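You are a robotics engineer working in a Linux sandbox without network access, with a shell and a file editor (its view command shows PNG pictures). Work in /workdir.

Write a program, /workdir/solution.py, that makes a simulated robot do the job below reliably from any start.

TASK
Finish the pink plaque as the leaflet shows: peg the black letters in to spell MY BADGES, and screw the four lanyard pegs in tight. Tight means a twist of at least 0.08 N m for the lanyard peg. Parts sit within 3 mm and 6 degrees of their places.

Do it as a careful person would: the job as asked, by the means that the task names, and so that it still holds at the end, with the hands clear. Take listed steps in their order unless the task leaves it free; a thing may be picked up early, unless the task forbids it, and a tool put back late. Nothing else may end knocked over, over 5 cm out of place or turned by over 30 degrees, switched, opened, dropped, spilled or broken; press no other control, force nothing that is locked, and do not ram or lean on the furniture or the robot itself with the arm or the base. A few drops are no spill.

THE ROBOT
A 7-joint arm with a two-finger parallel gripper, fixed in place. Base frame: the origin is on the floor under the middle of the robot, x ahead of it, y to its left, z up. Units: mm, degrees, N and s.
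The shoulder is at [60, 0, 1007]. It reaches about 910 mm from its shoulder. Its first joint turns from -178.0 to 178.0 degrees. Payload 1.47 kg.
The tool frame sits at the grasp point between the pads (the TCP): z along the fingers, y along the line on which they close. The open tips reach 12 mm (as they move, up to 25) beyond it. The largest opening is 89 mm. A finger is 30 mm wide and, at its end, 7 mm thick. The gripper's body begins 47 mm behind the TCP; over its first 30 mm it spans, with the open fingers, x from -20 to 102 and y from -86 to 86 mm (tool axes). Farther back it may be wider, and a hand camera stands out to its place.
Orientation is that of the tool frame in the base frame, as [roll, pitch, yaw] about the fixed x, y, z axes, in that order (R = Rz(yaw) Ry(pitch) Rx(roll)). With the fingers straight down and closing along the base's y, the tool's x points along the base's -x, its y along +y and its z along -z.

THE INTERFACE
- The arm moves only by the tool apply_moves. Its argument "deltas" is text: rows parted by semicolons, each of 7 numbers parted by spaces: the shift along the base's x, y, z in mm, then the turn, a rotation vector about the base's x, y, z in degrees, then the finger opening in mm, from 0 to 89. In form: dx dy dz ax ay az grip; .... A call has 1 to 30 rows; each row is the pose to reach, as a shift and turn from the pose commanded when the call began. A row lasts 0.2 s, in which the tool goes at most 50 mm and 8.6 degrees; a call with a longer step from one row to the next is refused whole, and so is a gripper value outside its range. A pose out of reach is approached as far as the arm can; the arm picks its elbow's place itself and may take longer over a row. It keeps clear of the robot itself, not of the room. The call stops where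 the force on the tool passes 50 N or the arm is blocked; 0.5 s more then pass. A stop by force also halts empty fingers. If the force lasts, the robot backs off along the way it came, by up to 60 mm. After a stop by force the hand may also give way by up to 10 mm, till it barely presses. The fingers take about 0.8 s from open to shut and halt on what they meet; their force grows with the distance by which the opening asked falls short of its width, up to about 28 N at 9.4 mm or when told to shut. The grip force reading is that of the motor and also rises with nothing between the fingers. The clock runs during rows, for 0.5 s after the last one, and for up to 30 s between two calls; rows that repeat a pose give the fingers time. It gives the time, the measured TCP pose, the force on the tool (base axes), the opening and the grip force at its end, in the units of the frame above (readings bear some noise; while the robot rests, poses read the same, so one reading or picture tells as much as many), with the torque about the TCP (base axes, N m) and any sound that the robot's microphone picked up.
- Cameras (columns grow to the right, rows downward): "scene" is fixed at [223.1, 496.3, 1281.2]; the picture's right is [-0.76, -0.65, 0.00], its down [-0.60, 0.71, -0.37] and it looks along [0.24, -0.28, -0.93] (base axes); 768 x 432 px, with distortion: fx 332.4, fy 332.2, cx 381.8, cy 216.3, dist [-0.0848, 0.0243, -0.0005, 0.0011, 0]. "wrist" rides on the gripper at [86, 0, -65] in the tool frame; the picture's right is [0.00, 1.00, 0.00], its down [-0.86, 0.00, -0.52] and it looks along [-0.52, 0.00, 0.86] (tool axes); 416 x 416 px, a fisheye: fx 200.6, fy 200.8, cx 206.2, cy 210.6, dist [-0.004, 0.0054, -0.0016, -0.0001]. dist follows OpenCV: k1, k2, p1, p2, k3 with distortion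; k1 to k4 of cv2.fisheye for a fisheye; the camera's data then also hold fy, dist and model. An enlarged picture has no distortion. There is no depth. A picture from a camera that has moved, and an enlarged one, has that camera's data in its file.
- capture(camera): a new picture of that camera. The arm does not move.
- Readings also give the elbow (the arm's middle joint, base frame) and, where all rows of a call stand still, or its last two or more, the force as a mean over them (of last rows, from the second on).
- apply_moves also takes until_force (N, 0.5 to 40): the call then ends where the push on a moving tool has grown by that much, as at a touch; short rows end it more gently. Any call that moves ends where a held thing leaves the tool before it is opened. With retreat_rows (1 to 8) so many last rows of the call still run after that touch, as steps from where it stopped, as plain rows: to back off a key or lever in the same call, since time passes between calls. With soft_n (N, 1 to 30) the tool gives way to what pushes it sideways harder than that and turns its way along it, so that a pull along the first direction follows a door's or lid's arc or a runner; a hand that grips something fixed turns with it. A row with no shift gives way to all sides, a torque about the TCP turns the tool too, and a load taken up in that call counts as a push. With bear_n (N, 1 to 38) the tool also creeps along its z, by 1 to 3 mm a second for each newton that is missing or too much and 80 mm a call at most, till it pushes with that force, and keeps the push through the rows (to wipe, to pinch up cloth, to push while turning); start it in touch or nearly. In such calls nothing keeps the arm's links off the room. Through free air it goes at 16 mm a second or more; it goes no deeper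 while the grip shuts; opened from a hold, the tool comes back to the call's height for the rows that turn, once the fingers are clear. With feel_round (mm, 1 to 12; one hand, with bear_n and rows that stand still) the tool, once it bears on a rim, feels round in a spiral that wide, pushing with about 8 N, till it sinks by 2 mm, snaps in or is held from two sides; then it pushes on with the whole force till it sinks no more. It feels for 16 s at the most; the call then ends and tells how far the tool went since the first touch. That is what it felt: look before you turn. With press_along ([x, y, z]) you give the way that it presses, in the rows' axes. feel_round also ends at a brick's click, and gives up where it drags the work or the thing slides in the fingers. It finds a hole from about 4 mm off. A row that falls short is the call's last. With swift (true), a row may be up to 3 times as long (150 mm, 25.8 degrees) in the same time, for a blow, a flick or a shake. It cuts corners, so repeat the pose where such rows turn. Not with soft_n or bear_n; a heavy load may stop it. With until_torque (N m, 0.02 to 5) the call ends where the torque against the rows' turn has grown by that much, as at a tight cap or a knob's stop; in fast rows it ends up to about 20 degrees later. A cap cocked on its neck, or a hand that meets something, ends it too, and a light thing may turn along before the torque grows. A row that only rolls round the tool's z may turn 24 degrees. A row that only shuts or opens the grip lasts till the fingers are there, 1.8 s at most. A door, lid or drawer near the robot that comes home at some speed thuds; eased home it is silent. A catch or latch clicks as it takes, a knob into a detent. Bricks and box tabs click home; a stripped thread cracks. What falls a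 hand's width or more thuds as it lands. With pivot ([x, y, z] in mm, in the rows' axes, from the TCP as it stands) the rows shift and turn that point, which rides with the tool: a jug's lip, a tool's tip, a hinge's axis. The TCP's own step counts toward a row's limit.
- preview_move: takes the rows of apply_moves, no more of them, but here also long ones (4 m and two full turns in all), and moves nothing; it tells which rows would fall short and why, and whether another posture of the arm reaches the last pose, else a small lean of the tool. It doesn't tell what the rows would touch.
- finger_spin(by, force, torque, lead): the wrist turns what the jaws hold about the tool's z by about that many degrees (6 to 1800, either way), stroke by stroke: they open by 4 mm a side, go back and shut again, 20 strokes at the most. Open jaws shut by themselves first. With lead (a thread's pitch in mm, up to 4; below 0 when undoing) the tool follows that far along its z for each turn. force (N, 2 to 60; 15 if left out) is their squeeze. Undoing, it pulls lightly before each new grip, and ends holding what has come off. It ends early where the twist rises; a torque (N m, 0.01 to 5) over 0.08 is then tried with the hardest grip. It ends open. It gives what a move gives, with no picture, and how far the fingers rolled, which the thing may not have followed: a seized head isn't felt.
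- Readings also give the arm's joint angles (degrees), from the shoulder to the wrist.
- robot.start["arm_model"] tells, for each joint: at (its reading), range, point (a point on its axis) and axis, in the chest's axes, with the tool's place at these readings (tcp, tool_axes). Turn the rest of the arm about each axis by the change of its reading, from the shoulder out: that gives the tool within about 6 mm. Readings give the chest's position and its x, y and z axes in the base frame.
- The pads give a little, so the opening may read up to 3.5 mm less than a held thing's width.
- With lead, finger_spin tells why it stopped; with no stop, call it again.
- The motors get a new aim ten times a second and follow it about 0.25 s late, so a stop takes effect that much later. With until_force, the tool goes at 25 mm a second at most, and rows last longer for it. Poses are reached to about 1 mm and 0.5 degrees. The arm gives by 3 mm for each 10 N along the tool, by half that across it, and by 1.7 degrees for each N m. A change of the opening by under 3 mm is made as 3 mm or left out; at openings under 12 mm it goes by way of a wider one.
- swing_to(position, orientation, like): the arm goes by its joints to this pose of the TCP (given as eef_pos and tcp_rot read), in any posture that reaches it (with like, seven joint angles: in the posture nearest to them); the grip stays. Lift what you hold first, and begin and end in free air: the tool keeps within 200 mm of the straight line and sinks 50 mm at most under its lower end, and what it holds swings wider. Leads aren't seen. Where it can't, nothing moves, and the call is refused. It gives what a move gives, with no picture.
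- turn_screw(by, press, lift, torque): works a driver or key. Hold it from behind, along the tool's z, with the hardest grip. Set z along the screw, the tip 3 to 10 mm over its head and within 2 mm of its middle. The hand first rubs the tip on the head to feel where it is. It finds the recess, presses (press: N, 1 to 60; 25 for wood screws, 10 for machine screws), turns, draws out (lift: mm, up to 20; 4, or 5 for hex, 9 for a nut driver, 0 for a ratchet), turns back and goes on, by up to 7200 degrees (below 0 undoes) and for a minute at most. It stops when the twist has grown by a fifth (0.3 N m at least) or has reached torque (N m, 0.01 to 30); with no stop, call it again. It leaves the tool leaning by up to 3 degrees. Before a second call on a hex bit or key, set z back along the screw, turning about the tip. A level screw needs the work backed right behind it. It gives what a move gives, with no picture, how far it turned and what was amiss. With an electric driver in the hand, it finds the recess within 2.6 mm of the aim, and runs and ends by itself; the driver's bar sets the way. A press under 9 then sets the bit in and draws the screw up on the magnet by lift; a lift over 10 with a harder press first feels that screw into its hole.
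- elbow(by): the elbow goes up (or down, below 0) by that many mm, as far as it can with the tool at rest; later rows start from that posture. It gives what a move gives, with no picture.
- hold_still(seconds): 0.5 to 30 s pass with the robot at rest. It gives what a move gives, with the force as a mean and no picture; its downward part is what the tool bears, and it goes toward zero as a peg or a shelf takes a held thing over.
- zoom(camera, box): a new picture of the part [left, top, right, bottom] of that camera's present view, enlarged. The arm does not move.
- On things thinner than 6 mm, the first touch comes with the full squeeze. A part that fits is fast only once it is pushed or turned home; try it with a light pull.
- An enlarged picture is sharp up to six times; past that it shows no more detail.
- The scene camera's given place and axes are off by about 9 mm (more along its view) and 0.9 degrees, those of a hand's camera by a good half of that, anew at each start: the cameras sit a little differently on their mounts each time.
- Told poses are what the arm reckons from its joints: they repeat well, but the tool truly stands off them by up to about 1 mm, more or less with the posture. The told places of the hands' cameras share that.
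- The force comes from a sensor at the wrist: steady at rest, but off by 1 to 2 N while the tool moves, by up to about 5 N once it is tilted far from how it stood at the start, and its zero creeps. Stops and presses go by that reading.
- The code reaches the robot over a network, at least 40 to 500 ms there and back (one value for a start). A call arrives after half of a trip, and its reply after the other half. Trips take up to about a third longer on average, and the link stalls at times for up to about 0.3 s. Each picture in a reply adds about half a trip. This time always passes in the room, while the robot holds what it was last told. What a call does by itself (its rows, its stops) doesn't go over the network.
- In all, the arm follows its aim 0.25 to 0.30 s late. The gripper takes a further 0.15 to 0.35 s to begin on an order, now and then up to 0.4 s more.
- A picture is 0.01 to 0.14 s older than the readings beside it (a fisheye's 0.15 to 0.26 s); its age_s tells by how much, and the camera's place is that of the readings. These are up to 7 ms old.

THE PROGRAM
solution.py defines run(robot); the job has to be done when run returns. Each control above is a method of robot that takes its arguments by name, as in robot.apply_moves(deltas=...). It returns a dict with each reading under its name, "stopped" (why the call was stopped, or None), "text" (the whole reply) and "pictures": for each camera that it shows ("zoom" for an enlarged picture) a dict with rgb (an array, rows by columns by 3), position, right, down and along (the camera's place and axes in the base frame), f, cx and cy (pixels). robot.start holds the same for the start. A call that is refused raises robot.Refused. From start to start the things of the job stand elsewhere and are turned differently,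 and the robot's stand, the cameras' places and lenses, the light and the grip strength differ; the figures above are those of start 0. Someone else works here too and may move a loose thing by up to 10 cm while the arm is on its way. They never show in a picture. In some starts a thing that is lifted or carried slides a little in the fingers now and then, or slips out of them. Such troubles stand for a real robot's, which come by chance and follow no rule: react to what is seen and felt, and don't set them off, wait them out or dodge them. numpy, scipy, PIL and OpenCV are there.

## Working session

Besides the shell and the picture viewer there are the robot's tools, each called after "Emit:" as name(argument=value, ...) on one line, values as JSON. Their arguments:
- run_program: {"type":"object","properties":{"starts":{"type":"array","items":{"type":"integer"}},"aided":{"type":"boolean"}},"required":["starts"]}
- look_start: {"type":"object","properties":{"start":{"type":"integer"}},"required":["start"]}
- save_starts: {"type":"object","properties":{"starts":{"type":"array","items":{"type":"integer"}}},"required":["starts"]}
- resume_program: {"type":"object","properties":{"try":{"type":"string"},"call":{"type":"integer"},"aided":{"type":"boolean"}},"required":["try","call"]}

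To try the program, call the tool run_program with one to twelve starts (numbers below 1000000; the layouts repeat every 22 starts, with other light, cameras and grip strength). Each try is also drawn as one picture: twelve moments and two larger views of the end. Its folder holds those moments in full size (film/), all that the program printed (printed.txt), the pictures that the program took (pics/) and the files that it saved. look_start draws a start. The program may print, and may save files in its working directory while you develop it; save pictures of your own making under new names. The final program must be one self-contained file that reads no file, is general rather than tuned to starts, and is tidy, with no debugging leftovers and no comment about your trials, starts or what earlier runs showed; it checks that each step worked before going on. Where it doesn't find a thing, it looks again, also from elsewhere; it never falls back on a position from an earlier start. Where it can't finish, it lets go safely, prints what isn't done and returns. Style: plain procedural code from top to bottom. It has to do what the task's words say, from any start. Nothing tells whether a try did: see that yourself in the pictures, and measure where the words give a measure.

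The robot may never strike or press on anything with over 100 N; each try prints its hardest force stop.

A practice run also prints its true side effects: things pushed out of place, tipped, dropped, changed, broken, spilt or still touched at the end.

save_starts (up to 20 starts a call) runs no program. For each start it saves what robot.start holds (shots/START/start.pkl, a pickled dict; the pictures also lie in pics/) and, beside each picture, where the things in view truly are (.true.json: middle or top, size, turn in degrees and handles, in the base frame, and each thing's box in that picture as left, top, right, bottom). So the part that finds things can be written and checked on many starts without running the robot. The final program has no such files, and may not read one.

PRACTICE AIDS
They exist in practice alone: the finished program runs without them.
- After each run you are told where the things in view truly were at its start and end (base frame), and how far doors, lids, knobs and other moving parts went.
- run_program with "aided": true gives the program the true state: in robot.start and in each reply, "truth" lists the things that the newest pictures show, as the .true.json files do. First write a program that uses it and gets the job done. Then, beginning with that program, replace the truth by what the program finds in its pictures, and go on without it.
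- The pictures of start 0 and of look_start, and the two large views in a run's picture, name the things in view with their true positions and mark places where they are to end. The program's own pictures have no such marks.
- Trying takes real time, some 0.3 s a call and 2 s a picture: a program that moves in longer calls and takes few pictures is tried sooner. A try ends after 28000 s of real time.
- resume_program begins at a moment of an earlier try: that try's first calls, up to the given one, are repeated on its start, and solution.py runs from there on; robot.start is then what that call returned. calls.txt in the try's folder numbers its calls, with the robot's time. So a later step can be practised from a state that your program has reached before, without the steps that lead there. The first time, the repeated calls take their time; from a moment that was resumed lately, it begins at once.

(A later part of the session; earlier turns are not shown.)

```bash
cd /workdir && ls && wc -l src/*.py solution.py && cat build.sh && cat src/a_head.py src/d_arm.py
```

```text
__pycache__
an1.py
an2.py
an3.py
an4.py
an5.py
an6.py
an7.py
build.sh
core.py
dbg.py
exp
fit_a.pkl
fit_b.pkl
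fit_d.pkl
fit_e.pkl
fit_g.pkl
fit_m.pkl
fit_s.pkl
fit_y.pkl
lib0.py
m.py
mont.py
o1.txt
o2.txt
old
pics
pts.pkl
runs
shots
solution.py
src
start0
t1.py
t10.py
t2.py
t3.py
t4.py
t5.py
t6.py
t7.py
t8.py
t9.py
tr.py
v
   173 src/a_head.py
    99 src/b_shapes.py
    91 src/c_room.py
   140 src/d_arm.py
   236 src/e_see.py
    75 src/f_find.py
   276 src/g_survey.py
   176 src/h_plan.py
   276 src/i_job.py
  1593 solution.py
  3135 total
#!/bin/bash
# usage: build.sh runfile
cd /workdir; cat src/[a-y]_*.py "$@" > solution.py; python3 -m py_compile solution.py && wc -l solution.py
"""Pegs the letters MY BADGES into the pink plaque and screws in the four lanyard pegs.

Units are mm, degrees and N. A pose is a pair (R, t), in the base frame unless said otherwise; most
functions also take stacks of poses. S holds the robot, its last readings and what has been seen.
"""
from types import SimpleNamespace

import cv2
import numpy as np
from scipy import ndimage
from scipy.spatial import cKDTree
from scipy.spatial.transform import Rotation

# ---------------------------------------------------------------- the kit


def arc(cx, cy, rx, ry, start, end):
    return [(cx + rx * np.cos(a), cy + ry * np.sin(a)) for a in np.radians(np.linspace(start, end, 33))]


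# A letter is a union of round-ended strokes and serifs; its frame lies on its back face.
STROKE, SERIF, THICK, DOWEL = 5.8, 3.8, 12.0, 8.0
GLYPHS = {
    "M": ([[(-18, -20), (-18, 20), (0, -8), (18, 20), (18, -20)]],
          [[(-22, -22), (-13, -22)], [(13, -22), (22, -22)]]),
    "Y": ([[(-15, 20), (0, 0), (15, 20)], [(0, 0), (0, -20)]],
          [[(-20, 22), (-10, 22)], [(10, 22), (20, 22)], [(-7, -22), (7, -22)]]),
    "B": ([[(0, 1), (0, 20)] + arc(15, 10.5, 9.5, 9.5, 90, -90),
           arc(16, -9.5, 10.5, 10.5, 90, -90) + [(0, -20), (0, 1), (16, 1)]],
          [[(-5, 21), (0, 21)], [(-5, -21), (0, -21)]]),
    "A": ([[(-16, -20), (0, 20), (16, -20)], [(-9, -8), (9, -8)]],
          [[(-21, -22), (-11, -22)], [(11, -22), (21, -22)]]),
    "D": ([[(0, 20)] + arc(11, 0, 17, 20, 90, -90) + [(0, -20), (0, 20)]],
          [[(-5, 21), (0, 21)], [(-5, -21), (0, -21)]]),
    "G": ([arc(0, 0, 17, 20, 45, 335) + [(16, -2), (4, -2)]],
          [[(13, 20), (13, 12)]]),
    "E": ([[(24, 20), (0, 20), (0, -20), (24, -20)], [(0, 0), (20, 0)]],
          [[(-6, 21), (0, 21)], [(-6, -21), (0, -21)], [(27, 21), (27, 14)], [(27, -21), (27, -13)]]),
    "S": ([arc(0, 10, 12, 10, 25, 262) + arc(0, -10, 12.5, 10, 80, -155)],
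          [[(12, 20), (12, 12)], [(-13, -20), (-13, -12)]]),
}
DOWELS = {"M": [(-18, 12), (18, -12)], "Y": [(-12, 16), (0, -16)], "B": [(0, 14), (0, -14)],
          "A": [(-14, -15), (0, 17)], "D": [(0, -14), (28, 0)], "G": [(-17, 0), (14, -2)],
          "E": [(0, 16), (20, -20)], "S": [(0, 20), (0, -20)]}

# The plaque's frame lies in the middle of its face, x along the words.
PLAQUE_SIZE = np.array([531, 154, 19.0])
PLAQUE_END = np.array([(238, 77), (240, 56), (258, 34), (266, 10), (266, -10), (258, -34), (240, -56), (238, -77)])
SEATS = {name: np.array([x, 26.0, 0]) for name, x in zip("MYBADGES", (-183, -127, -67, -4, 36, 98, 136, 191))}
INSERTS = np.array([(x, -42.0, 0) for x in (-165, -55, 55, 165)])
# Each hole's dark bore begins under a small countersink.
HOLES = np.array([SEATS[name] + (x, y, -0.85) for name in SEATS for x, y in DOWELS[name]])
MARKS = np.vstack([HOLES, INSERTS])

# The lanyard peg's frame lies under its foot, z towards the head; the profile is (height, radius).
PEG_PROFILE = np.array([(0, 0), (0, 8.95), (3, 8.95), (8, 6.15), (18, 5.45), (24, 6.95), (27, 12.45),
                        (28.5, 12.95), (37, 12.95), (40, 10.95), (41.5, 5.95), (42, 0)])
STUD, PITCH, HEAD = 8.0, 1.5, 32.5
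UNSCREWED = 6.0  # the foot's height when the stud just stands in an insert
TIGHT = 0.15  # N m
PEG = "lanyard peg"
JOBS = list(SEATS.items()) + [(PEG, insert) for insert in INSERTS]

STRIP_SIZE, BLOCK_SIZE, LEAFLET_SIZE = np.array([(586, 76, 16), (86, 86, 16), (420, 193, 265)], float)
STRIP_HOLES = np.array([(-271.5, -3), (-240.7, 0), (-191.8, 16.1), (-197.8, -11.3), (-113.8, 19.4),
                        (-104.3, -19.4), (-52.9, 13.6), (-19.7, -14), (21.7, 13.4), (48.3, -18),
                        (100.7, 17.4), (107, -16.1), (170.5, -16), (196.6, 1.4), (238.6, -11.6), (259.5, 16.5)])
BLOCK_HOLES = np.array([(-25.0, -25), (-25, 25), (25, -25), (25, 25)])

# ---------------------------------------------------------------- the robot

SHOULDER = np.array([60.0, 0, 1007])
UPPER_ARM, FOREARM, WRIST_OFFSET, HAND_LENGTH = 297.7, 351.2, 76.0, 247.0
CAMERA_AT = np.array([86.3, 0, -64.6])
CAMERA_AXES = np.array([[0, 1, 0], [-0.8565, 0, -0.5161], [-0.5161, 0, 0.8565]]).T
UP, LEVEL, STILL = np.array([0, 0, 1.0]), np.array([1, 1, 0.0]), np.zeros(3)
BENCH_HEIGHT = 740.0  # only for the first look; the height is then measured


class Setback(Exception):
    """A step did not work out."""


# ---------------------------------------------------------------- geometry


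def turn(vector):
    return Rotation.from_rotvec(np.asarray(vector, float), degrees=True).as_matrix()


def turn_of(R):
    return Rotation.from_matrix(R).as_rotvec(degrees=True)


def about_z(angle):
    return turn(np.multiply.outer(angle, UP))


def dot(a, b):
    return (a * b).sum(-1)


def norm(v):
    return np.linalg.norm(v, axis=-1)


def unit(v):
    return v / np.maximum(norm(v), 1e-9)[..., None]


def wrap(angle):
    return (angle + 180) % 360 - 180


def heading(v):
    return np.degrees(np.arctan2(v[..., 1], v[..., 0]))


def angle_between(a, b):
    return np.degrees(np.arctan2(norm(np.cross(a, b)), dot(a, b)))


def angle_about(axis, a, b):
    return np.degrees(np.arctan2(dot(np.cross(a, b), axis), dot(a, b)))


def turn_onto(a, b):
    """The shortest rotation vector that takes direction a to b."""
    return unit(np.cross(a, b)) * angle_between(a, b)[..., None]


def to_world(pose, X):
    return X @ pose[0].T + pose[1]


def to_local(pose, X):
    return (X - pose[1]) @ pose[0]


def compose(a, b):
    return a[0] @ b[0], (a[0] @ b[1][..., None])[..., 0] + a[1]


def invert(pose):
    return pose[0].T, -pose[0].T @ pose[1]


def some(poses, k):
    return poses[0][k], poses[1][k]


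def shifted(pose, by):
    return pose[0], pose[1] + by


def combinations(*choices):
    """One flat array for each list of choices, together running through all their combinations."""
    return [grid.ravel() for grid in np.meshgrid(*(np.array(c, float) for c in choices), indexing="ij")]


def gauss_newton(residuals, x, robust, rounds=6):
    """Least squares; the first `robust` residuals lose weight beyond 2.5."""
    x = np.array(x, float)
    for k in range(rounds):
        r = residuals(x)
        J = np.array([(residuals(x + 1e-3 * e) - r) / 1e-3 for e in np.eye(len(x))]).T
        w = np.ones(len(r))
        if k >= 2:
            w[:robust] = 1 / np.sqrt(1 + (r[:robust] / 2.5) ** 2)
        x += np.linalg.lstsq(J * w[:, None], -r * w, rcond=None)[0]
    return x, residuals(x)[:robust]


# ---------------------------------------------------------------- moving the arm


def posture(p, z):
    """The arm with its elbow straight up, for the TCP at p and the fingers along z.

    Returns the first six joint angles, the tool's x with the last joint at 0, and the strain:
    0 for an easy pose and over 1 for one that is out of reach or awkward."""
    flange = p - HAND_LENGTH * z - SHOULDER
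    x = forearm = unit(unit(flange * LEVEL) - 0.6 * UP)
    for _ in range(10):
        x, before = unit(forearm - dot(forearm, z)[..., None] * z), x
        wrist = flange - WRIST_OFFSET * x
        out, span, line = unit(wrist * LEVEL), np.clip(norm(wrist), 100, 648.8), angle_between(UP, wrist)
        upper = line - np.degrees(np.arccos((UPPER_ARM ** 2 + span ** 2 - FOREARM ** 2) / (2 * UPPER_ARM * span)))
        lower = line + np.degrees(np.arccos((FOREARM ** 2 + span ** 2 - UPPER_ARM ** 2) / (2 * FOREARM * span)))
        slope = np.radians(lower + 12.75)[..., None]
        forearm = out * np.sin(slope) + UP * np.cos(slope)
    roll = angle_about(forearm, np.cross(UP, out), np.cross(forearm, z))
    bend = angle_between(forearm, z)
    q = np.stack([heading(out), upper - 10.16, 0 * upper, lower - upper + 22.91, roll, bend], -1)
    strain = np.maximum.reduce([(span - 612) / 28, (300 - span) / 60, (200 - norm(wrist * LEVEL)) / 70, (38 - bend) / 16,
                                (bend - 95) / 25, (abs(roll) - 85) / 30, (abs(heading(out)) - 92) / 14,
                                (BENCH_HEIGHT + 160 - SHOULDER[2] - wrist[..., 2]) / 30, 50 * norm(x - before), 0 * span])
    return q, x, strain


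def hand_axes(p, z, spin):
    """The tool's orientation with the last joint at spin."""
    x = posture(p, z)[1]
    x = x * np.cos(np.radians(spin))[..., None] + np.cross(z, x) * np.sin(np.radians(spin))[..., None]
    return np.stack([x, np.cross(z, x), z], -1)


def joints_for(tool):
    """The seven joint angles and the strain for a tool pose."""
    R, p = tool
    q, x, strain = posture(p, R[..., 2])
    spin = angle_about(R[..., 2], x, R[..., 0])
    return np.concatenate([q, spin[..., None]], -1), np.maximum(strain, (abs(spin) - 145) / 18)


def outward(p):
    return unit((p - SHOULDER) * LEVEL)


def note(S, reply):
    S.reply, S.width, S.force = reply, float(reply["width"]), np.array(reply["ft_force"], float)
    S.p = np.array(reply["eef_pos"], float)
    S.R = Rotation.from_euler("xyz", reply["tcp_rot"], degrees=True).as_matrix()
    if S.load is not None and S.width < S.load_width - 6:
        S.load, S.last_seen = None, S.p
        raise Setback("it slipped out of the fingers")
    return reply


def send(S, rows, **options):
    """Runs rows of (shift, turn) with the present grip."""
    text = ";".join(" ".join(f"{v:.3f}" for v in (*shift, *spin, S.grip)) for shift, spin in rows)
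    return note(S, S.robot.apply_moves(deltas=text, **options))


def rest(S, rows=2):
    return send(S, rows * [(STILL, STILL)])


def set_grip(S, opening):
    S.grip = float(np.clip(opening, 0, 89))
    return rest(S, 4)


def glide(S, p, R=None, step=25.0, settle=2, **options):
    """A short straight move; tells whether it ran to its end."""
    shift, spin = p - S.p, STILL if R is None else turn_of(R @ S.R.T)
    n = int(np.clip(np.ceil(max(norm(shift) / step, norm(spin) / 6)), 1, 30 - settle))
    rows = [(shift * min(k / n, 1), spin * min(k / n, 1)) for k in range(1, n + settle + 1)]
    return not send(S, rows, **options)["stopped"]


def swing(S, p, z, spin):
    """A move by the joints, to p or to as near it as the arm gets."""
    places = p - np.arange(0, 200, 8)[:, None] * outward(p)
    q, _, strain = posture(places, z + 0 * places)
    k = np.argmax(strain < 1.15) if strain.min() < 1.15 else 0
    angles = Rotation.from_matrix(hand_axes(places[k], z, spin)).as_euler("xyz", degrees=True)
    try:
        note(S, S.robot.swing_to(position=places[k].tolist(), orientation=angles.tolist(), like=[*q[k].tolist(), spin]))
    except S.robot.Refused:
        raise Setback("the arm found no way")
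    if norm(S.p - places[k]) > 15:
        raise Setback("the arm was stopped on its way")


def present_spin(S):
    """The last joint's angle once the elbow is straight up."""
    reading = S.reply["joint angles"][6]
    return np.clip(reading + wrap(joints_for((S.R, S.p))[0][6] - reading), -165, 165)


def travel(S, tool, room):
    """Goes to a tool pose along a line that is raised just enough to clear the things."""
    R, p = tool
    tilts, spins = turn_onto(-UP, np.array([S.R[:, 2], R[:, 2]])), (present_spin(S), joints_for(tool)[0][6])
    legs = int(np.ceil(max(norm((p - S.p) * LEVEL) / 140, norm(tilts[1] - tilts[0]) / 18, 1)))
    s = np.linspace(0, 1, 12 * legs + 1)
    places, spin = S.p + s[:, None] * (p - S.p), spins[0] + s * (spins[1] - spins[0])
    z = turn(tilts[0] + s[:, None] * (tilts[1] - tilts[0])) @ -UP
    safe = places[:, 2] - travel_room(S, room, (hand_axes(places, z, spin), places))
    places[:, 2] = np.maximum(places[:, 2], safe.max())
    if places[0, 2] > S.p[2] + 4:
        glide(S, places[0], settle=0)
    for k in range(12, len(s), 12):
        swing(S, places[k], z[k], float(spin[k]))
    if not glide(S, p, R, **({"until_force": 8} if S.p[2] > p[2] + 8 else {})):
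        raise Setback("the hand met something on its way down")


def aim(S, room, target, eye, spins=range(-150, 151, 15), leans=(0, 12, 24, 36), pitches=(0, 11, 22)):
    """Brings the camera to eye, or as near as the arm gets, with the target well in view."""
    bearing = heading(outward(eye))
    eye = SHOULDER + about_z(np.clip(bearing, -96, 96) - bearing) @ (eye - SHOULDER)
    back, lean, spin, pitch = combinations(range(0, 301, 20), leans, spins, pitches)
    eyes = eye - back[:, None] * outward(eye)
    z = outward(eye) * np.sin(np.radians(lean))[:, None] - UP * np.cos(np.radians(lean))[:, None]
    p = eyes
    for _ in range(3):
        R = hand_axes(p, z, spin) @ turn(np.outer(pitch, [0, 1, 0]))
        p = eyes - R @ CAMERA_AT
    d = ((target - eyes)[:, None] @ R)[:, 0]
    along, across = np.degrees(np.arctan2(-d[:, 0], d[:, 2])), np.degrees(np.arcsin(unit(d)[:, 1]))
    cost = (back / 10 + lean / 8 + abs(spin - present_spin(S)) / 80
            + abs(along - 24) / 6 + np.maximum(abs(across) - 8, 0) / 4)
    strain = joints_for((R, p))[1]
    good = np.argsort(np.where(strain < 0.9, cost + strain, np.inf))[:min(300, (strain < 0.9).sum())]
    good = good[travel_room(S, room, (R[good], p[good])) > 0]
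    if not len(good):
        raise Setback("there is no place to look from")
    travel(S, (R[good[0]], p[good[0]]), room)
```

```bash
cd /workdir && cat src/i_job.py exp/dev.py
```

```text
# ---------------------------------------------------------------- handling a part


def widest_gap(room, tool, width, gaps):
    return next((gap for gap in gaps if fits(room, tool, np.float64(width), gap)), None)


def inspect(S, move):
    """Brings the open hand over the part and looks at it from two heights."""
    part, room = move.part, chart(S)
    tool = compose(part.pose, move.grasp)
    set_grip(S, 89)
    travel(S, shifted(tool, 100 * unit(way_in(tool[0]) - tool[0][:, 2])), room)
    views = [look(S, middle_of(part), 95)]
    refresh(S, [part], views)
    if any(part is other for other in S.parts):
        tool = compose(part.pose, move.grasp)
        stops = [shifted(tool, height * way_in(tool[0])) for height in range(35, 101, 10)]
        near = next((stop for stop in stops if hand_room(room, stop, np.float64(89)) > 6), stops[-1])
        if not glide(S, near[1], near[0], until_force=6):
            raise Setback("the hand met something")
        views.append(look(S, middle_of(part), 45))
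        refresh(S, [part], views)
    find_parts(S, views[:1])
    if not any(part is other for other in S.parts):
        raise Setback("it is not where it was")


def pick_up(S, move):
    """Grips the part and lifts it clear; tells whether the grasp still fitted what was seen from near."""
    part, room = move.part, chart(S, move.part)
    tools = [shifted(compose(part.pose, move.grasp), rise * UP) for rise in (0, 0.7, 1.4)]
    gaps = [widest_gap(room, tool, move.width, (6.5, 5, PICK_GAP, 2.7)) for tool in tools]
    (R, p), gap = max(zip(tools, gaps), key=lambda choice: choice[1] or 0)
    if gap is None or norm(turn_of(R @ S.R.T)) > 25 or joints_for((R, p))[1] > 1.15:
        return False
    S.grip = min(move.width + 2 * gap, 89)
    glide(S, p + 25 * way_in(R), R, settle=4)
    if not glide(S, p, R, until_force=5):
        raise Setback("the hand met something")
    set_grip(S, 0)
    if not move.width - 7 < S.width < move.width + 4:
        raise Setback("the grip missed")
    S.parts, S.origin, part.seat = all_but(S.parts, part), part.pose, None
    S.load, S.load_width, S.in_hand = part, S.width, compose(invert((S.R, S.p)), part.pose)
    if not glide(S, S.p + 14 * way_in(R), step=5, settle=0, until_force=10):
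        raise Setback("it is caught")
    glide(S, S.p + 20 * way_in(R), settle=0)
    return True


def measure_load(S):
    """Finds how the part sits in the fingers; it may have slid or swung."""
    shape = S.load.shape
    view = look(S, to_world(compose((S.R, S.p), S.in_hand), shape.middle), 44)
    pads, best = fingertip(S.width) * UP, (None, 0.55)
    for swung, slid in [(0, 0)] + list(zip(*combinations((0, -14, 14, -28, 28), (0, 6))))[1:]:
        R = turn([0, swung, 0])
        pose = compose(view.tool, compose((R, pads - R @ pads + slid * UP), S.in_hand))
        best = max(best, refit(S, S.load, pose, [view]), key=lambda fit: fit[1])
        if best[1] > 0.8:
            break
    if best[0] is None:
        raise Setback("its place in the fingers cannot be made out")
    S.in_hand = compose(invert(view.tool), best[0])


def let_go(S):
    room, part, S.load = chart(S), S.load, None
    gap = widest_gap(room, (S.R, S.p + 1.5 * UP), S.width, (6.5, 5, 3.5)) or RELEASE_GAP
    part.pose, S.last_seen = compose((S.R, S.p), S.in_hand), S.p
    S.parts.append(part)
    set_grip(S, S.width + 1 + 2 * gap)
    glide(S, S.p + 45 * way_in(S.R), step=10)


def lay_down(S, pose):
    """Lowers the load to about this pose, till it touches, and lets it go."""
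    R, p = compose(pose, invert(S.in_hand))
    travel(S, (R, p + 25 * UP), chart(S))
    glide(S, p - 12 * UP, step=3, until_force=3)
    let_go(S)


def tool_for_seat(S, seat):
    """The tool pose that holds the load upright in its seat."""
    R = S.plaque[0]
    if S.load.shape.name == PEG:
        R = S.R @ S.in_hand[0]
        R = turn(turn_onto(R[:, 2], UP)) @ R
    return compose((R, to_world(S.plaque, seat)), invert(S.in_hand))


def touch_down(S, seat, offset):
    """Lowers the load over its seat till it touches; returns how far it then stands above the seat."""
    R, p = tool_for_seat(S, seat)
    for _ in range(4):
        glide(S, p + offset + 11.5 * UP, R)
        if norm((S.p - p - offset) * LEVEL) < 0.2 and norm(turn_of(R @ S.R.T)) < 0.4:
            break
    for force in (2.5, 4):
        glide(S, S.p * LEVEL + (p - 2.5) * UP, step=2, until_force=force)
        if S.p[2] - p[2] < 1:
            break
    return S.p[2] - p[2]


def insert(S, move, seat):
    """Puts the dowels or the stud of the load into the plaque and lets go."""
    room, peg = chart(S), S.load.shape.name == PEG
    travel(S, shifted(compose(move.target, invert(S.in_hand)), 35 * UP), room)
    measure_load(S)
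    track_plaque(S, look(S, to_world(S.plaque, seat), 110))
    face = None
    for offset in [STILL] + [radius * about_z(angle)[:, 0] for radius in (0.8, 1.6) for angle in range(0, 360, 60)]:
        hover = shifted(tool_for_seat(S, seat), 13 * UP)
        if hand_room(room, hover, np.float64(S.width)) < -1 or joints_for(hover)[1] > 1.2:
            raise Setback("it sits badly in the fingers")
        if norm(turn_of(hover[0] @ S.R.T)) > 20:
            travel(S, hover, room)
        if peg and face is None:
            # The stud sinks only 2 mm into an insert, so the face beside it is felt first.
            face = touch_down(S, seat, -9 * S.plaque[0][:, 1])
            glide(S, S.p + 4 * UP, settle=0)
        glide(S, hover[1], hover[0])
        measure_load(S)
        if touch_down(S, seat, offset) < (face - 1.2 if peg else 4.5):
            return let_go(S)
        glide(S, S.p + 5 * UP, settle=0)
    raise Setback("it would not go into its holes")


def check_letter(S, part, seat):
    """Looks whether the letter lies flat in its seat, and presses it home if it stands proud."""
    for _ in range(3):
        set_grip(S, 89)
        track_plaque(S, look(S, to_world(S.plaque, seat), 110))
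        refresh(S, [part], [look(S, middle_of(part), 50)])
        assign_seats(S)
        if part.seat is None or not any(part is other for other in S.parts):
            raise Setback("it did not stay in its holes")
        _, height, angle = seat_error(S, part, seat)
        if height < 1.8 and angle < 3:
            return
        p = dowel_places(part).mean(0) * LEVEL + (S.plaque[1][2] + THICK + fingertip(0)) * UP
        set_grip(S, 0)
        R = turn(turn_onto(S.R[:, 2], -UP)) @ S.R
        R = R if joints_for((R, p))[1] < 1 else S.R
        glide(S, p + 25 * UP, R)
        glide(S, p - 2 * UP, step=3, until_force=7)
        glide(S, S.p + 35 * UP)
    raise Setback("it stands proud of the plaque")


def screw_in(S, part, seat):
    """Takes the peg that stands in an insert from above and turns it till it is tight."""
    room, spins = chart(S, part), np.arange(155, -166, -10)
    grip = (25 + fingertip(26)) * UP
    p = to_world(S.plaque, seat) + grip
    free = hand_room(room, (hand_axes(p + 0 * spins[:, None], -UP + 0 * spins[:, None], spins), p), np.float64(42)) > 0
    # Short strokes keep the camera from swinging into the leaflet.
    stroke = 1000 if free.all() else max(10 * np.argmin(free) - 25, 40)
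    set_grip(S, 60)
    travel(S, (hand_axes(p, -UP, 120.0), p + 45 * UP), chart(S))
    view = look(S, middle_of(part), 42)
    refresh(S, [part], [view])
    assign_seats(S)
    if part.seat is None or not any(part is other for other in S.parts):
        raise Setback("it did not stay in its insert")
    height = UNSCREWED if seat_error(S, part, seat)[1] > 4 else max(seat_error(S, part, seat)[1], 0)
    foot = onto_plane(view, project(view, part.pose[1][None]), S.plaque[1][2] + height)[0]
    p = foot - height * part.pose[0][:, 2] * LEVEL + grip
    S.grip = 42
    for _ in range(2):
        glide(S, p + 20 * UP, hand_axes(p, -UP, 120.0))
    if not glide(S, p, until_force=5):
        raise Setback("the hand met something")
    rolled, tight = 0, False
    for _ in range(2400 // stroke + 1):
        reply = note(S, S.robot.finger_spin(by=int(stroke), torque=TIGHT, lead=PITCH))
        S.grip, rolled, tight = S.width, rolled + reply["fingers rolled"], "twist" in (reply["stopped"] or "")
        if tight or rolled > 1900:
            break
    set_grip(S, 50)
    glide(S, S.p + 40 * UP)
    refresh(S, [part], [look(S, middle_of(part), 42)])
    if not tight or not any(part is other for other in S.parts) or seat_error(S, part, seat)[1] > 2:
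        raise Setback("it did not screw down")
    move_plaque(S, shifted(S.plaque, (part.pose[1] - to_world(S.plaque, seat)) * LEVEL))
    part.pose = part.pose[0], to_world(S.plaque, seat)


# ---------------------------------------------------------------- the job


def seated(S, job):
    return next((part for part in S.parts if part.seat == job), None)


def loose_parts(S, name):
    return [part for part in S.parts if part.shape.name == name and part.seat is None]


def choose_move(S, name, seat):
    """The best move for any loose part of that name, which is first looked for if none is known."""
    for near in [S.last_seen] * (S.last_seen is not None) + [None]:
        if not loose_parts(S, name):
            survey(S, near)
    moves = [move for move in (plan(S, part, seat) for part in loose_parts(S, name)) if move is not None]
    if not moves:
        raise Setback("no grasp was found" if loose_parts(S, name) else "it was not found")
    return min(moves, key=lambda move: move.cost + 100 * (not move.final))


def shun(S, move):
    """Makes grasps like one that failed less likely to be chosen."""
    R = GRASPS[move.part.shape.name].tool[0]
    alike = (angle_between(R[:, :, 1], move.grasp[0][:, 1]) < 12) & (angle_between(R[:, :, 2], move.grasp[0][:, 2]) < 12)
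    S.shunned[move.part.shape.name] = S.shunned.get(move.part.shape.name, 0) + alike


def recover(S):
    """Puts down what is still held and takes the hand up."""
    for pose in (S.origin, None):
        try:
            if S.load is not None:
                glide(S, S.p + 15 * UP)
                lay_down(S, pose or compose((S.R, S.p - 45 * UP), S.in_hand))
        except Setback as trouble:
            print("While putting it down:", trouble)
    if S.load is not None:
        let_go(S)
    if S.grip < S.width - 3:
        set_grip(S, S.width + 8)
    if S.p[2] < S.table + 100:
        glide(S, S.p + 50 * way_in(S.R))


def do_job(S, job):
    """Seats one part, trying again after each setback."""
    name, seat = JOBS[job]
    for _ in range(10):
        move = None
        try:
            if seated(S, job) is None:
                move = choose_move(S, name, seat)
                inspect(S, move)
                if not pick_up(S, move):
                    continue
                if not move.final:
                    lay_down(S, move.target)
                    continue
                insert(S, move, seat)
                move.part.seat = job
            (screw_in if name == PEG else check_letter)(S, seated(S, job), seat)
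            return S.done.add(job)
        except Setback as trouble:
            print(f"Setback with {name}: {trouble}.")
            recover(S)
            if move is not None:
                shun(S, move)
            if "met something" in str(trouble) or "plaque has moved" in str(trouble) or "no grasp" in str(trouble):
                survey(S)


def run(robot):
    S = SimpleNamespace(robot=robot, grip=89.0, mount=np.zeros(6), table=BENCH_HEIGHT, plaque=None, bench=None, leaflet=None,
                        racks={}, parts=[], clutter=[], load=None, origin=None, last_seen=None, surveys=0, shunned={}, done=set())
    note(S, robot.start)
    find_plaque(S)
    measure_camera(S)
    survey(S)
    for job in range(len(JOBS)):
        do_job(S, job)
    glide(S, S.p + 80 * UP)
    print("done", sorted(S.done))


# ---- dev wrappers
import pickle, time, faulthandler, sys, traceback
faulthandler.dump_traceback_later(5400, exit=True, file=open('watchdog.txt','w'))
LOG=[]; T0=time.time(); TR=open('trace.txt','w',buffering=1); G=globals(); CUR={}
def tr(*a):
    S=CUR.get('S'); print(f"[{S.reply['clock']:.0f}s #{len(LOG)} c{CUR.get('n',0)}]" if S else '',*a,file=TR)
def r1(v,n=1): return np.round(np.array(v,float),n).tolist()
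_print=print
def wrapfn(name,before=None,after=None):
    f=G[name]
    def g(*a,**k):
        x=before(*a,**k) if before else None
        r=f(*a,**k)
        if after: after(r,x,*a,**k)
        return r
    G[name]=g
def _look(v,x,S,target,radius): LOG.append(dict(rgb=v.rgb.astype(np.uint8),f=v.f,centre=v.centre,tool=v.tool,opening=v.opening,target=target,tag=sys._getframe(2).f_code.co_name,mount=S.mount.copy(),plaque=S.plaque,fits=[]))
wrapfn('look',None,_look)
def _note(S,reply): CUR['S']=S; CUR['n']=CUR.get('n',0)+1; S.reply=reply
def _note2(r,x,S,reply):
    if reply.get('stopped') and ('force' not in reply['stopped'] and 'push' not in reply['stopped']): tr('  stopped:',reply['stopped'])
    for k in ('sound','heard'):
        if reply.get(k): tr('  SOUND',reply[k])
wrapfn('note',_note,_note2)
def _refit(r,x,S,part,pose,views):
    if LOG: LOG[-1]['fits'].append((part.shape.name,r[0],r[1]))
    if sys._getframe(3).f_code.co_name!='survey': tr('   fit',part.shape.name[0],round(r[1],2),'d',r1(to_world(r[0],part.shape.middle)-to_world(pose,part.shape.middle)),'ang',r1(norm(turn_of(r[0][0]@pose[0].T))))
wrapfn('refit',None,_refit)
def _mv(m,x,S,name,seat):
    R=m.grasp[0]; T=compose(m.part.pose,m.grasp); tr('MOVE',name,'final' if m.final else 'DETOUR','at',r1(middle_of(m.part),0),'tilt',r1(angle_between(m.part.pose[0][:,2],UP),0),'cost',r1(m.cost),'w',r1(m.width),'theta',r1(heading(R[:,1]),0),'pitch',r1(np.degrees(np.arctan2(R[2,0],-R[2,2])),0),'roll',r1(np.degrees(np.arcsin(R[2,1])),0),'q',r1(joints_for(T)[0],0))
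wrapfn('choose_move',None,_mv)
wrapfn('pick_up',None,lambda r,x,S,m: tr('  picked',r,'w',S.width,'of',r1(m.width)))
wrapfn('touch_down',None,lambda r,x,S,seat,o: tr('  touch',r1(o),'->',r1(r,2),'F',r1(S.force)))
wrapfn('track_plaque',lambda S,v:S.plaque,lambda r,x,S,v: tr('   plaque',r1(to_world(S.plaque,to_local(x,v.target))-v.target,2),r1(turn_of(S.plaque[0]@x[0].T)[2],2),'none' if x is S.plaque else ''))
wrapfn('check_letter',None,lambda r,x,S,p,seat: tr('  OK',p.shape.name,r1(seat_error(S,p,seat))))
wrapfn('screw_in',None,lambda r,x,S,p,seat: tr('  OK peg'))
def _sv(r,x,S,near=None):
    tr('SURVEY',near is None,''.join(sorted(p.shape.name[0]+('*' if p.seat is not None else '') for p in S.parts)),list(S.racks),S.leaflet is not None,r1(S.plaque[1]))
    pickle.dump({k:v for k,v in vars(S).items() if k not in('robot','reply','parts','load')}|dict(parts=[(p.shape.name,p.pose,p.seat) for p in S.parts]),open(f'state{S.surveys}.pkl','wb'))
wrapfn('survey',None,_sv)
wrapfn('measure_camera',None,lambda r,x,S: tr('mount',r1(S.mount,2),r1(S.plaque[1])))
def print(*a,**k):
    if k.get('file') is None: tr('PRINT',*a)
    _print(*a,**k)
_run=run
def run(robot):
    try: _run(robot)
    except BaseException: tr(traceback.format_exc()); raise
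    finally: pickle.dump((LOG,{}),open('log.pkl','wb')); tr('real',round(time.time()-T0))
```

Emit:
run_program(starts=[3,6,21], aided=true)

```text
start 3: the program ran to its end; ended at 1423 s after 725 calls; force stops 0; side effects: none; picture: runs/013_start3/film.png
truly, at the start (base frame, mm): pink badge plaque middle [617.0, 358.0, 750.0], turned -44.0 degrees; thick letter m middle [353.0, 261.0, 750.0], turned -65.0 degrees; thick letter y middle [457.0, 154.0, 749.0], turned -5.0 degrees; thick letter b middle [335.0, 405.0, 758.0], turned -56.0 degrees; thick letter a middle [650.0, 99.0, 758.0], turned -57.0 degrees; thick letter d middle [815.0, 102.0, 748.0], turned -144.0 degrees; thick letter g middle [154.0, 524.0, 750.0], turned -111.0 degrees; thick letter e middle [491.0, 252.0, 758.0], turned -33.0 degrees; thick letter s middle [412.0, 606.0, 750.0], turned -84.0 degrees; lanyard peg middle [624.0, 5.0, 751.0], turned -95.0 degrees; lanyard peg middle [558.0, 53.0, 751.0], turned 43.0 degrees; lanyard peg middle [722.0, -15.0, 772.0], turned -45.0 degrees; lanyard peg middle [757.0, 21.0, 772.0], turned -45.0 degrees; drying strip middle [466.0, 277.0, 748.0], turned -44.0 degrees; plaque leaflet middle [747.0, 520.0, 873.0], turned -46.0 degrees
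truly, at the end (base frame, mm): pink badge plaque middle [616.0, 357.0, 750.0], turned -44.0 degrees; thick letter m middle [503.0, 503.0, 761.0], turned -44.0 degrees; thick letter y middle [543.0, 464.0, 761.0], turned -44.0 degrees; thick letter b middle [594.0, 414.0, 761.0], turned -44.0 degrees; thick letter a middle [631.0, 378.0, 761.0], turned -44.0 degrees; thick letter d middle [668.0, 342.0, 761.0], turned -44.0 degrees; thick letter g middle [704.0, 308.0, 761.0], turned -44.0 degrees; thick letter e middle [739.0, 274.0, 761.0], turned -44.0 degrees; thick letter s middle [771.0, 242.0, 761.0], turned -45.0 degrees; lanyard peg middle [626.0, 288.0, 776.0], turned -91.0 degrees; lanyard peg middle [705.0, 212.0, 776.0], turned -80.0 degrees; lanyard peg middle [468.0, 442.0, 776.0], turned -85.0 degrees; lanyard peg middle [547.0, 365.0, 776.0], turned -145.0 degrees; drying block middle [722.0, 21.0, 748.0], turned -45.0 degrees; drying strip middle [466.0, 277.0, 748.0], turned -44.0 degrees; plaque leaflet middle [747.0, 520.0, 873.0], turned -46.0 degrees
truly, parts that move: red gift box right inner wall turns from 90 (shut) to 0 (open) degrees: 0 at the start, 0 to 0 on the way, 0 at the end; red gift box right outer wall turns from 90 (shut) to 0 (open) degrees: 0 at the start, 0 to 0 on the way, 0 at the end; red gift box right front ear turns from 90 (shut) to 0 (open) degrees: -0 at the start, -0 to -0 on the way, -0 at the end; red gift box right wall top turns from 90 (shut) to 0 (open) degrees: 0 at the start, 0 to 0 on the way, 0 at the end; red gift box right back ear turns from 90 (shut) to 0 (open) degrees: 0 at the start, 0 to 0 on the way, 0 at the end
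Setback with M: the hand met something.
Setback with lanyard peg: its place in the fingers cannot be made out.
done [0, 1, 2, 3, 4, 5, 6, 7, 8, 9, 10, 11]

start 6: the program ran to its end; ended at 1297 s after 551 calls; force stops 0; side effects: none; picture: runs/013_start6/film.png
truly, at the start (base frame, mm): pink badge plaque middle [517.0, 344.0, 750.0], turned -49.0 degrees; thick letter m middle [351.0, 292.0, 758.0], turned -51.0 degrees; thick letter y middle [455.0, 189.0, 758.0], turned -55.0 degrees; thick letter b middle [208.0, 547.0, 747.0], turned -151.0 degrees; thick letter a middle [558.0, 86.0, 758.0], turned -58.0 degrees; thick letter d middle [505.0, 138.0, 758.0], turned -38.0 degrees; thick letter g middle [108.0, 523.0, 750.0], turned 13.0 degrees; thick letter e middle [273.0, 268.0, 750.0], turned 72.0 degrees; thick letter s middle [216.0, 356.0, 751.0], turned 37.0 degrees; lanyard peg middle [807.0, 163.0, 751.0], turned -18.0 degrees; lanyard peg middle [390.0, 132.0, 751.0], turned -101.0 degrees; lanyard peg middle [708.0, 91.0, 751.0], turned 78.0 degrees; lanyard peg middle [530.0, 19.0, 751.0], turned 64.0 degrees; drying block middle [639.0, 5.0, 748.0], turned -45.0 degrees; drying strip middle [377.0, 267.0, 748.0], turned -45.0 degrees
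truly, at the end (base frame, mm): pink badge plaque middle [512.0, 341.0, 750.0], turned -49.0 degrees; thick letter m middle [412.0, 496.0, 761.0], turned -49.0 degrees; thick letter y middle [448.0, 454.0, 761.0], turned -48.0 degrees; thick letter b middle [496.0, 400.0, 761.0], turned -49.0 degrees; thick letter a middle [529.0, 361.0, 761.0], turned -49.0 degrees; thick letter d middle [564.0, 322.0, 761.0], turned -49.0 degrees; thick letter g middle [597.0, 285.0, 761.0], turned -49.0 degrees; thick letter e middle [629.0, 248.0, 761.0], turned -49.0 degrees; thick letter s middle [658.0, 215.0, 761.0], turned -48.0 degrees; lanyard peg middle [444.0, 355.0, 776.0], turned -54.0 degrees; lanyard peg middle [372.0, 437.0, 776.0], turned 151.0 degrees; lanyard peg middle [590.0, 189.0, 776.0], turned -39.0 degrees; lanyard peg middle [517.0, 272.0, 776.0], turned -50.0 degrees; drying block middle [639.0, 5.0, 748.0], turned -45.0 degrees; drying strip middle [377.0, 267.0, 748.0], turned -45.0 degrees; plaque leaflet middle [724.0, 512.0, 873.0], turned -38.0 degrees
truly, parts that move: red gift box right inner wall turns from 90 (shut) to 0 (open) degrees: 0 at the start, 0 to 0 on the way, 0 at the end; red gift box right front ear turns from 90 (shut) to 0 (open) degrees: -0 at the start, -0 to -0 on the way, -0 at the end; red gift box right wall top turns from 90 (shut) to 0 (open) degrees: 0 at the start, 0 to 0 on the way, 0 at the end
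done [0, 1, 2, 3, 4, 5, 6, 7, 8, 9, 10, 11]

start 21: the program ran to its end; ended at 1281 s after 594 calls; force stops 0; side effects: none; picture: runs/013_start21/film.png
truly, at the start (base frame, mm): pink badge plaque middle [506.0, 465.0, 750.0], turned -44.0 degrees; thick letter m middle [445.0, 173.0, 750.0], turned -117.0 degrees; thick letter y middle [461.0, 308.0, 758.0], turned -56.0 degrees; thick letter b middle [115.0, 520.0, 747.0], turned -109.0 degrees; thick letter a middle [728.0, 239.0, 749.0], turned -153.0 degrees; thick letter d middle [511.0, 256.0, 758.0], turned -39.0 degrees; thick letter g middle [164.0, 459.0, 750.0], turned 65.0 degrees; thick letter e middle [522.0, 106.0, 750.0], turned 69.0 degrees; thick letter s middle [272.0, 371.0, 750.0], turned -98.0 degrees; lanyard peg middle [731.0, 112.0, 751.0], turned 63.0 degrees; lanyard peg middle [628.0, 148.0, 751.0], turned 103.0 degrees; lanyard peg middle [707.0, 49.0, 751.0], turned -27.0 degrees; lanyard peg middle [549.0, 18.0, 749.0], turned -109.0 degrees; drying strip middle [384.0, 386.0, 748.0], turned -46.0 degrees; plaque leaflet middle [677.0, 609.0, 873.0], turned -50.0 degrees; drying block middle [639.0, 76.0, 748.0], turned -45.0 degrees
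truly, at the end (base frame, mm): pink badge plaque middle [505.0, 467.0, 750.0], turned -45.0 degrees; thick letter m middle [393.0, 614.0, 761.0], turned -45.0 degrees; thick letter y middle [433.0, 575.0, 761.0], turned -44.0 degrees; thick letter b middle [483.0, 525.0, 761.0], turned -45.0 degrees; thick letter a middle [520.0, 489.0, 761.0], turned -44.0 degrees; thick letter d middle [558.0, 452.0, 761.0], turned -45.0 degrees; thick letter g middle [593.0, 417.0, 761.0], turned -45.0 degrees; thick letter e middle [627.0, 383.0, 761.0], turned -45.0 degrees; thick letter s middle [659.0, 352.0, 761.0], turned -45.0 degrees; lanyard peg middle [436.0, 476.0, 776.0], turned -23.0 degrees; lanyard peg middle [514.0, 399.0, 776.0], turned -88.0 degrees; lanyard peg middle [593.0, 321.0, 776.0], turned -63.0 degrees; lanyard peg middle [358.0, 553.0, 776.0], turned 152.0 degrees; drying strip middle [384.0, 386.0, 748.0], turned -46.0 degrees; drying block middle [639.0, 76.0, 748.0], turned -45.0 degrees; plaque leaflet middle [677.0, 609.0, 873.0], turned -50.0 degrees
truly, parts that move: red gift box right inner wall turns from 90 (shut) to 0 (open) degrees: 0 at the start, 0 to 0 on the way, 0 at the end; red gift box right outer wall turns from 90 (shut) to 0 (open) degrees: 0 at the start, 0 to 0 on the way, 0 at the end; red gift box right front ear turns from 90 (shut) to 0 (open) degrees: -0 at the start, -0 to -0 on the way, -0 at the end; red gift box right wall top turns from 90 (shut) to 0 (open) degrees: 0 at the start, 0 to 0 on the way, 0 at the end; red gift box right back ear turns from 90 (shut) to 0 (open) degrees: 0 at the start, 0 to 0 on the way, 0 at the end
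Setback with lanyard peg: it is not where it was.
done [0, 1, 2, 3, 4, 5, 6, 7, 8, 9, 10, 11]
```

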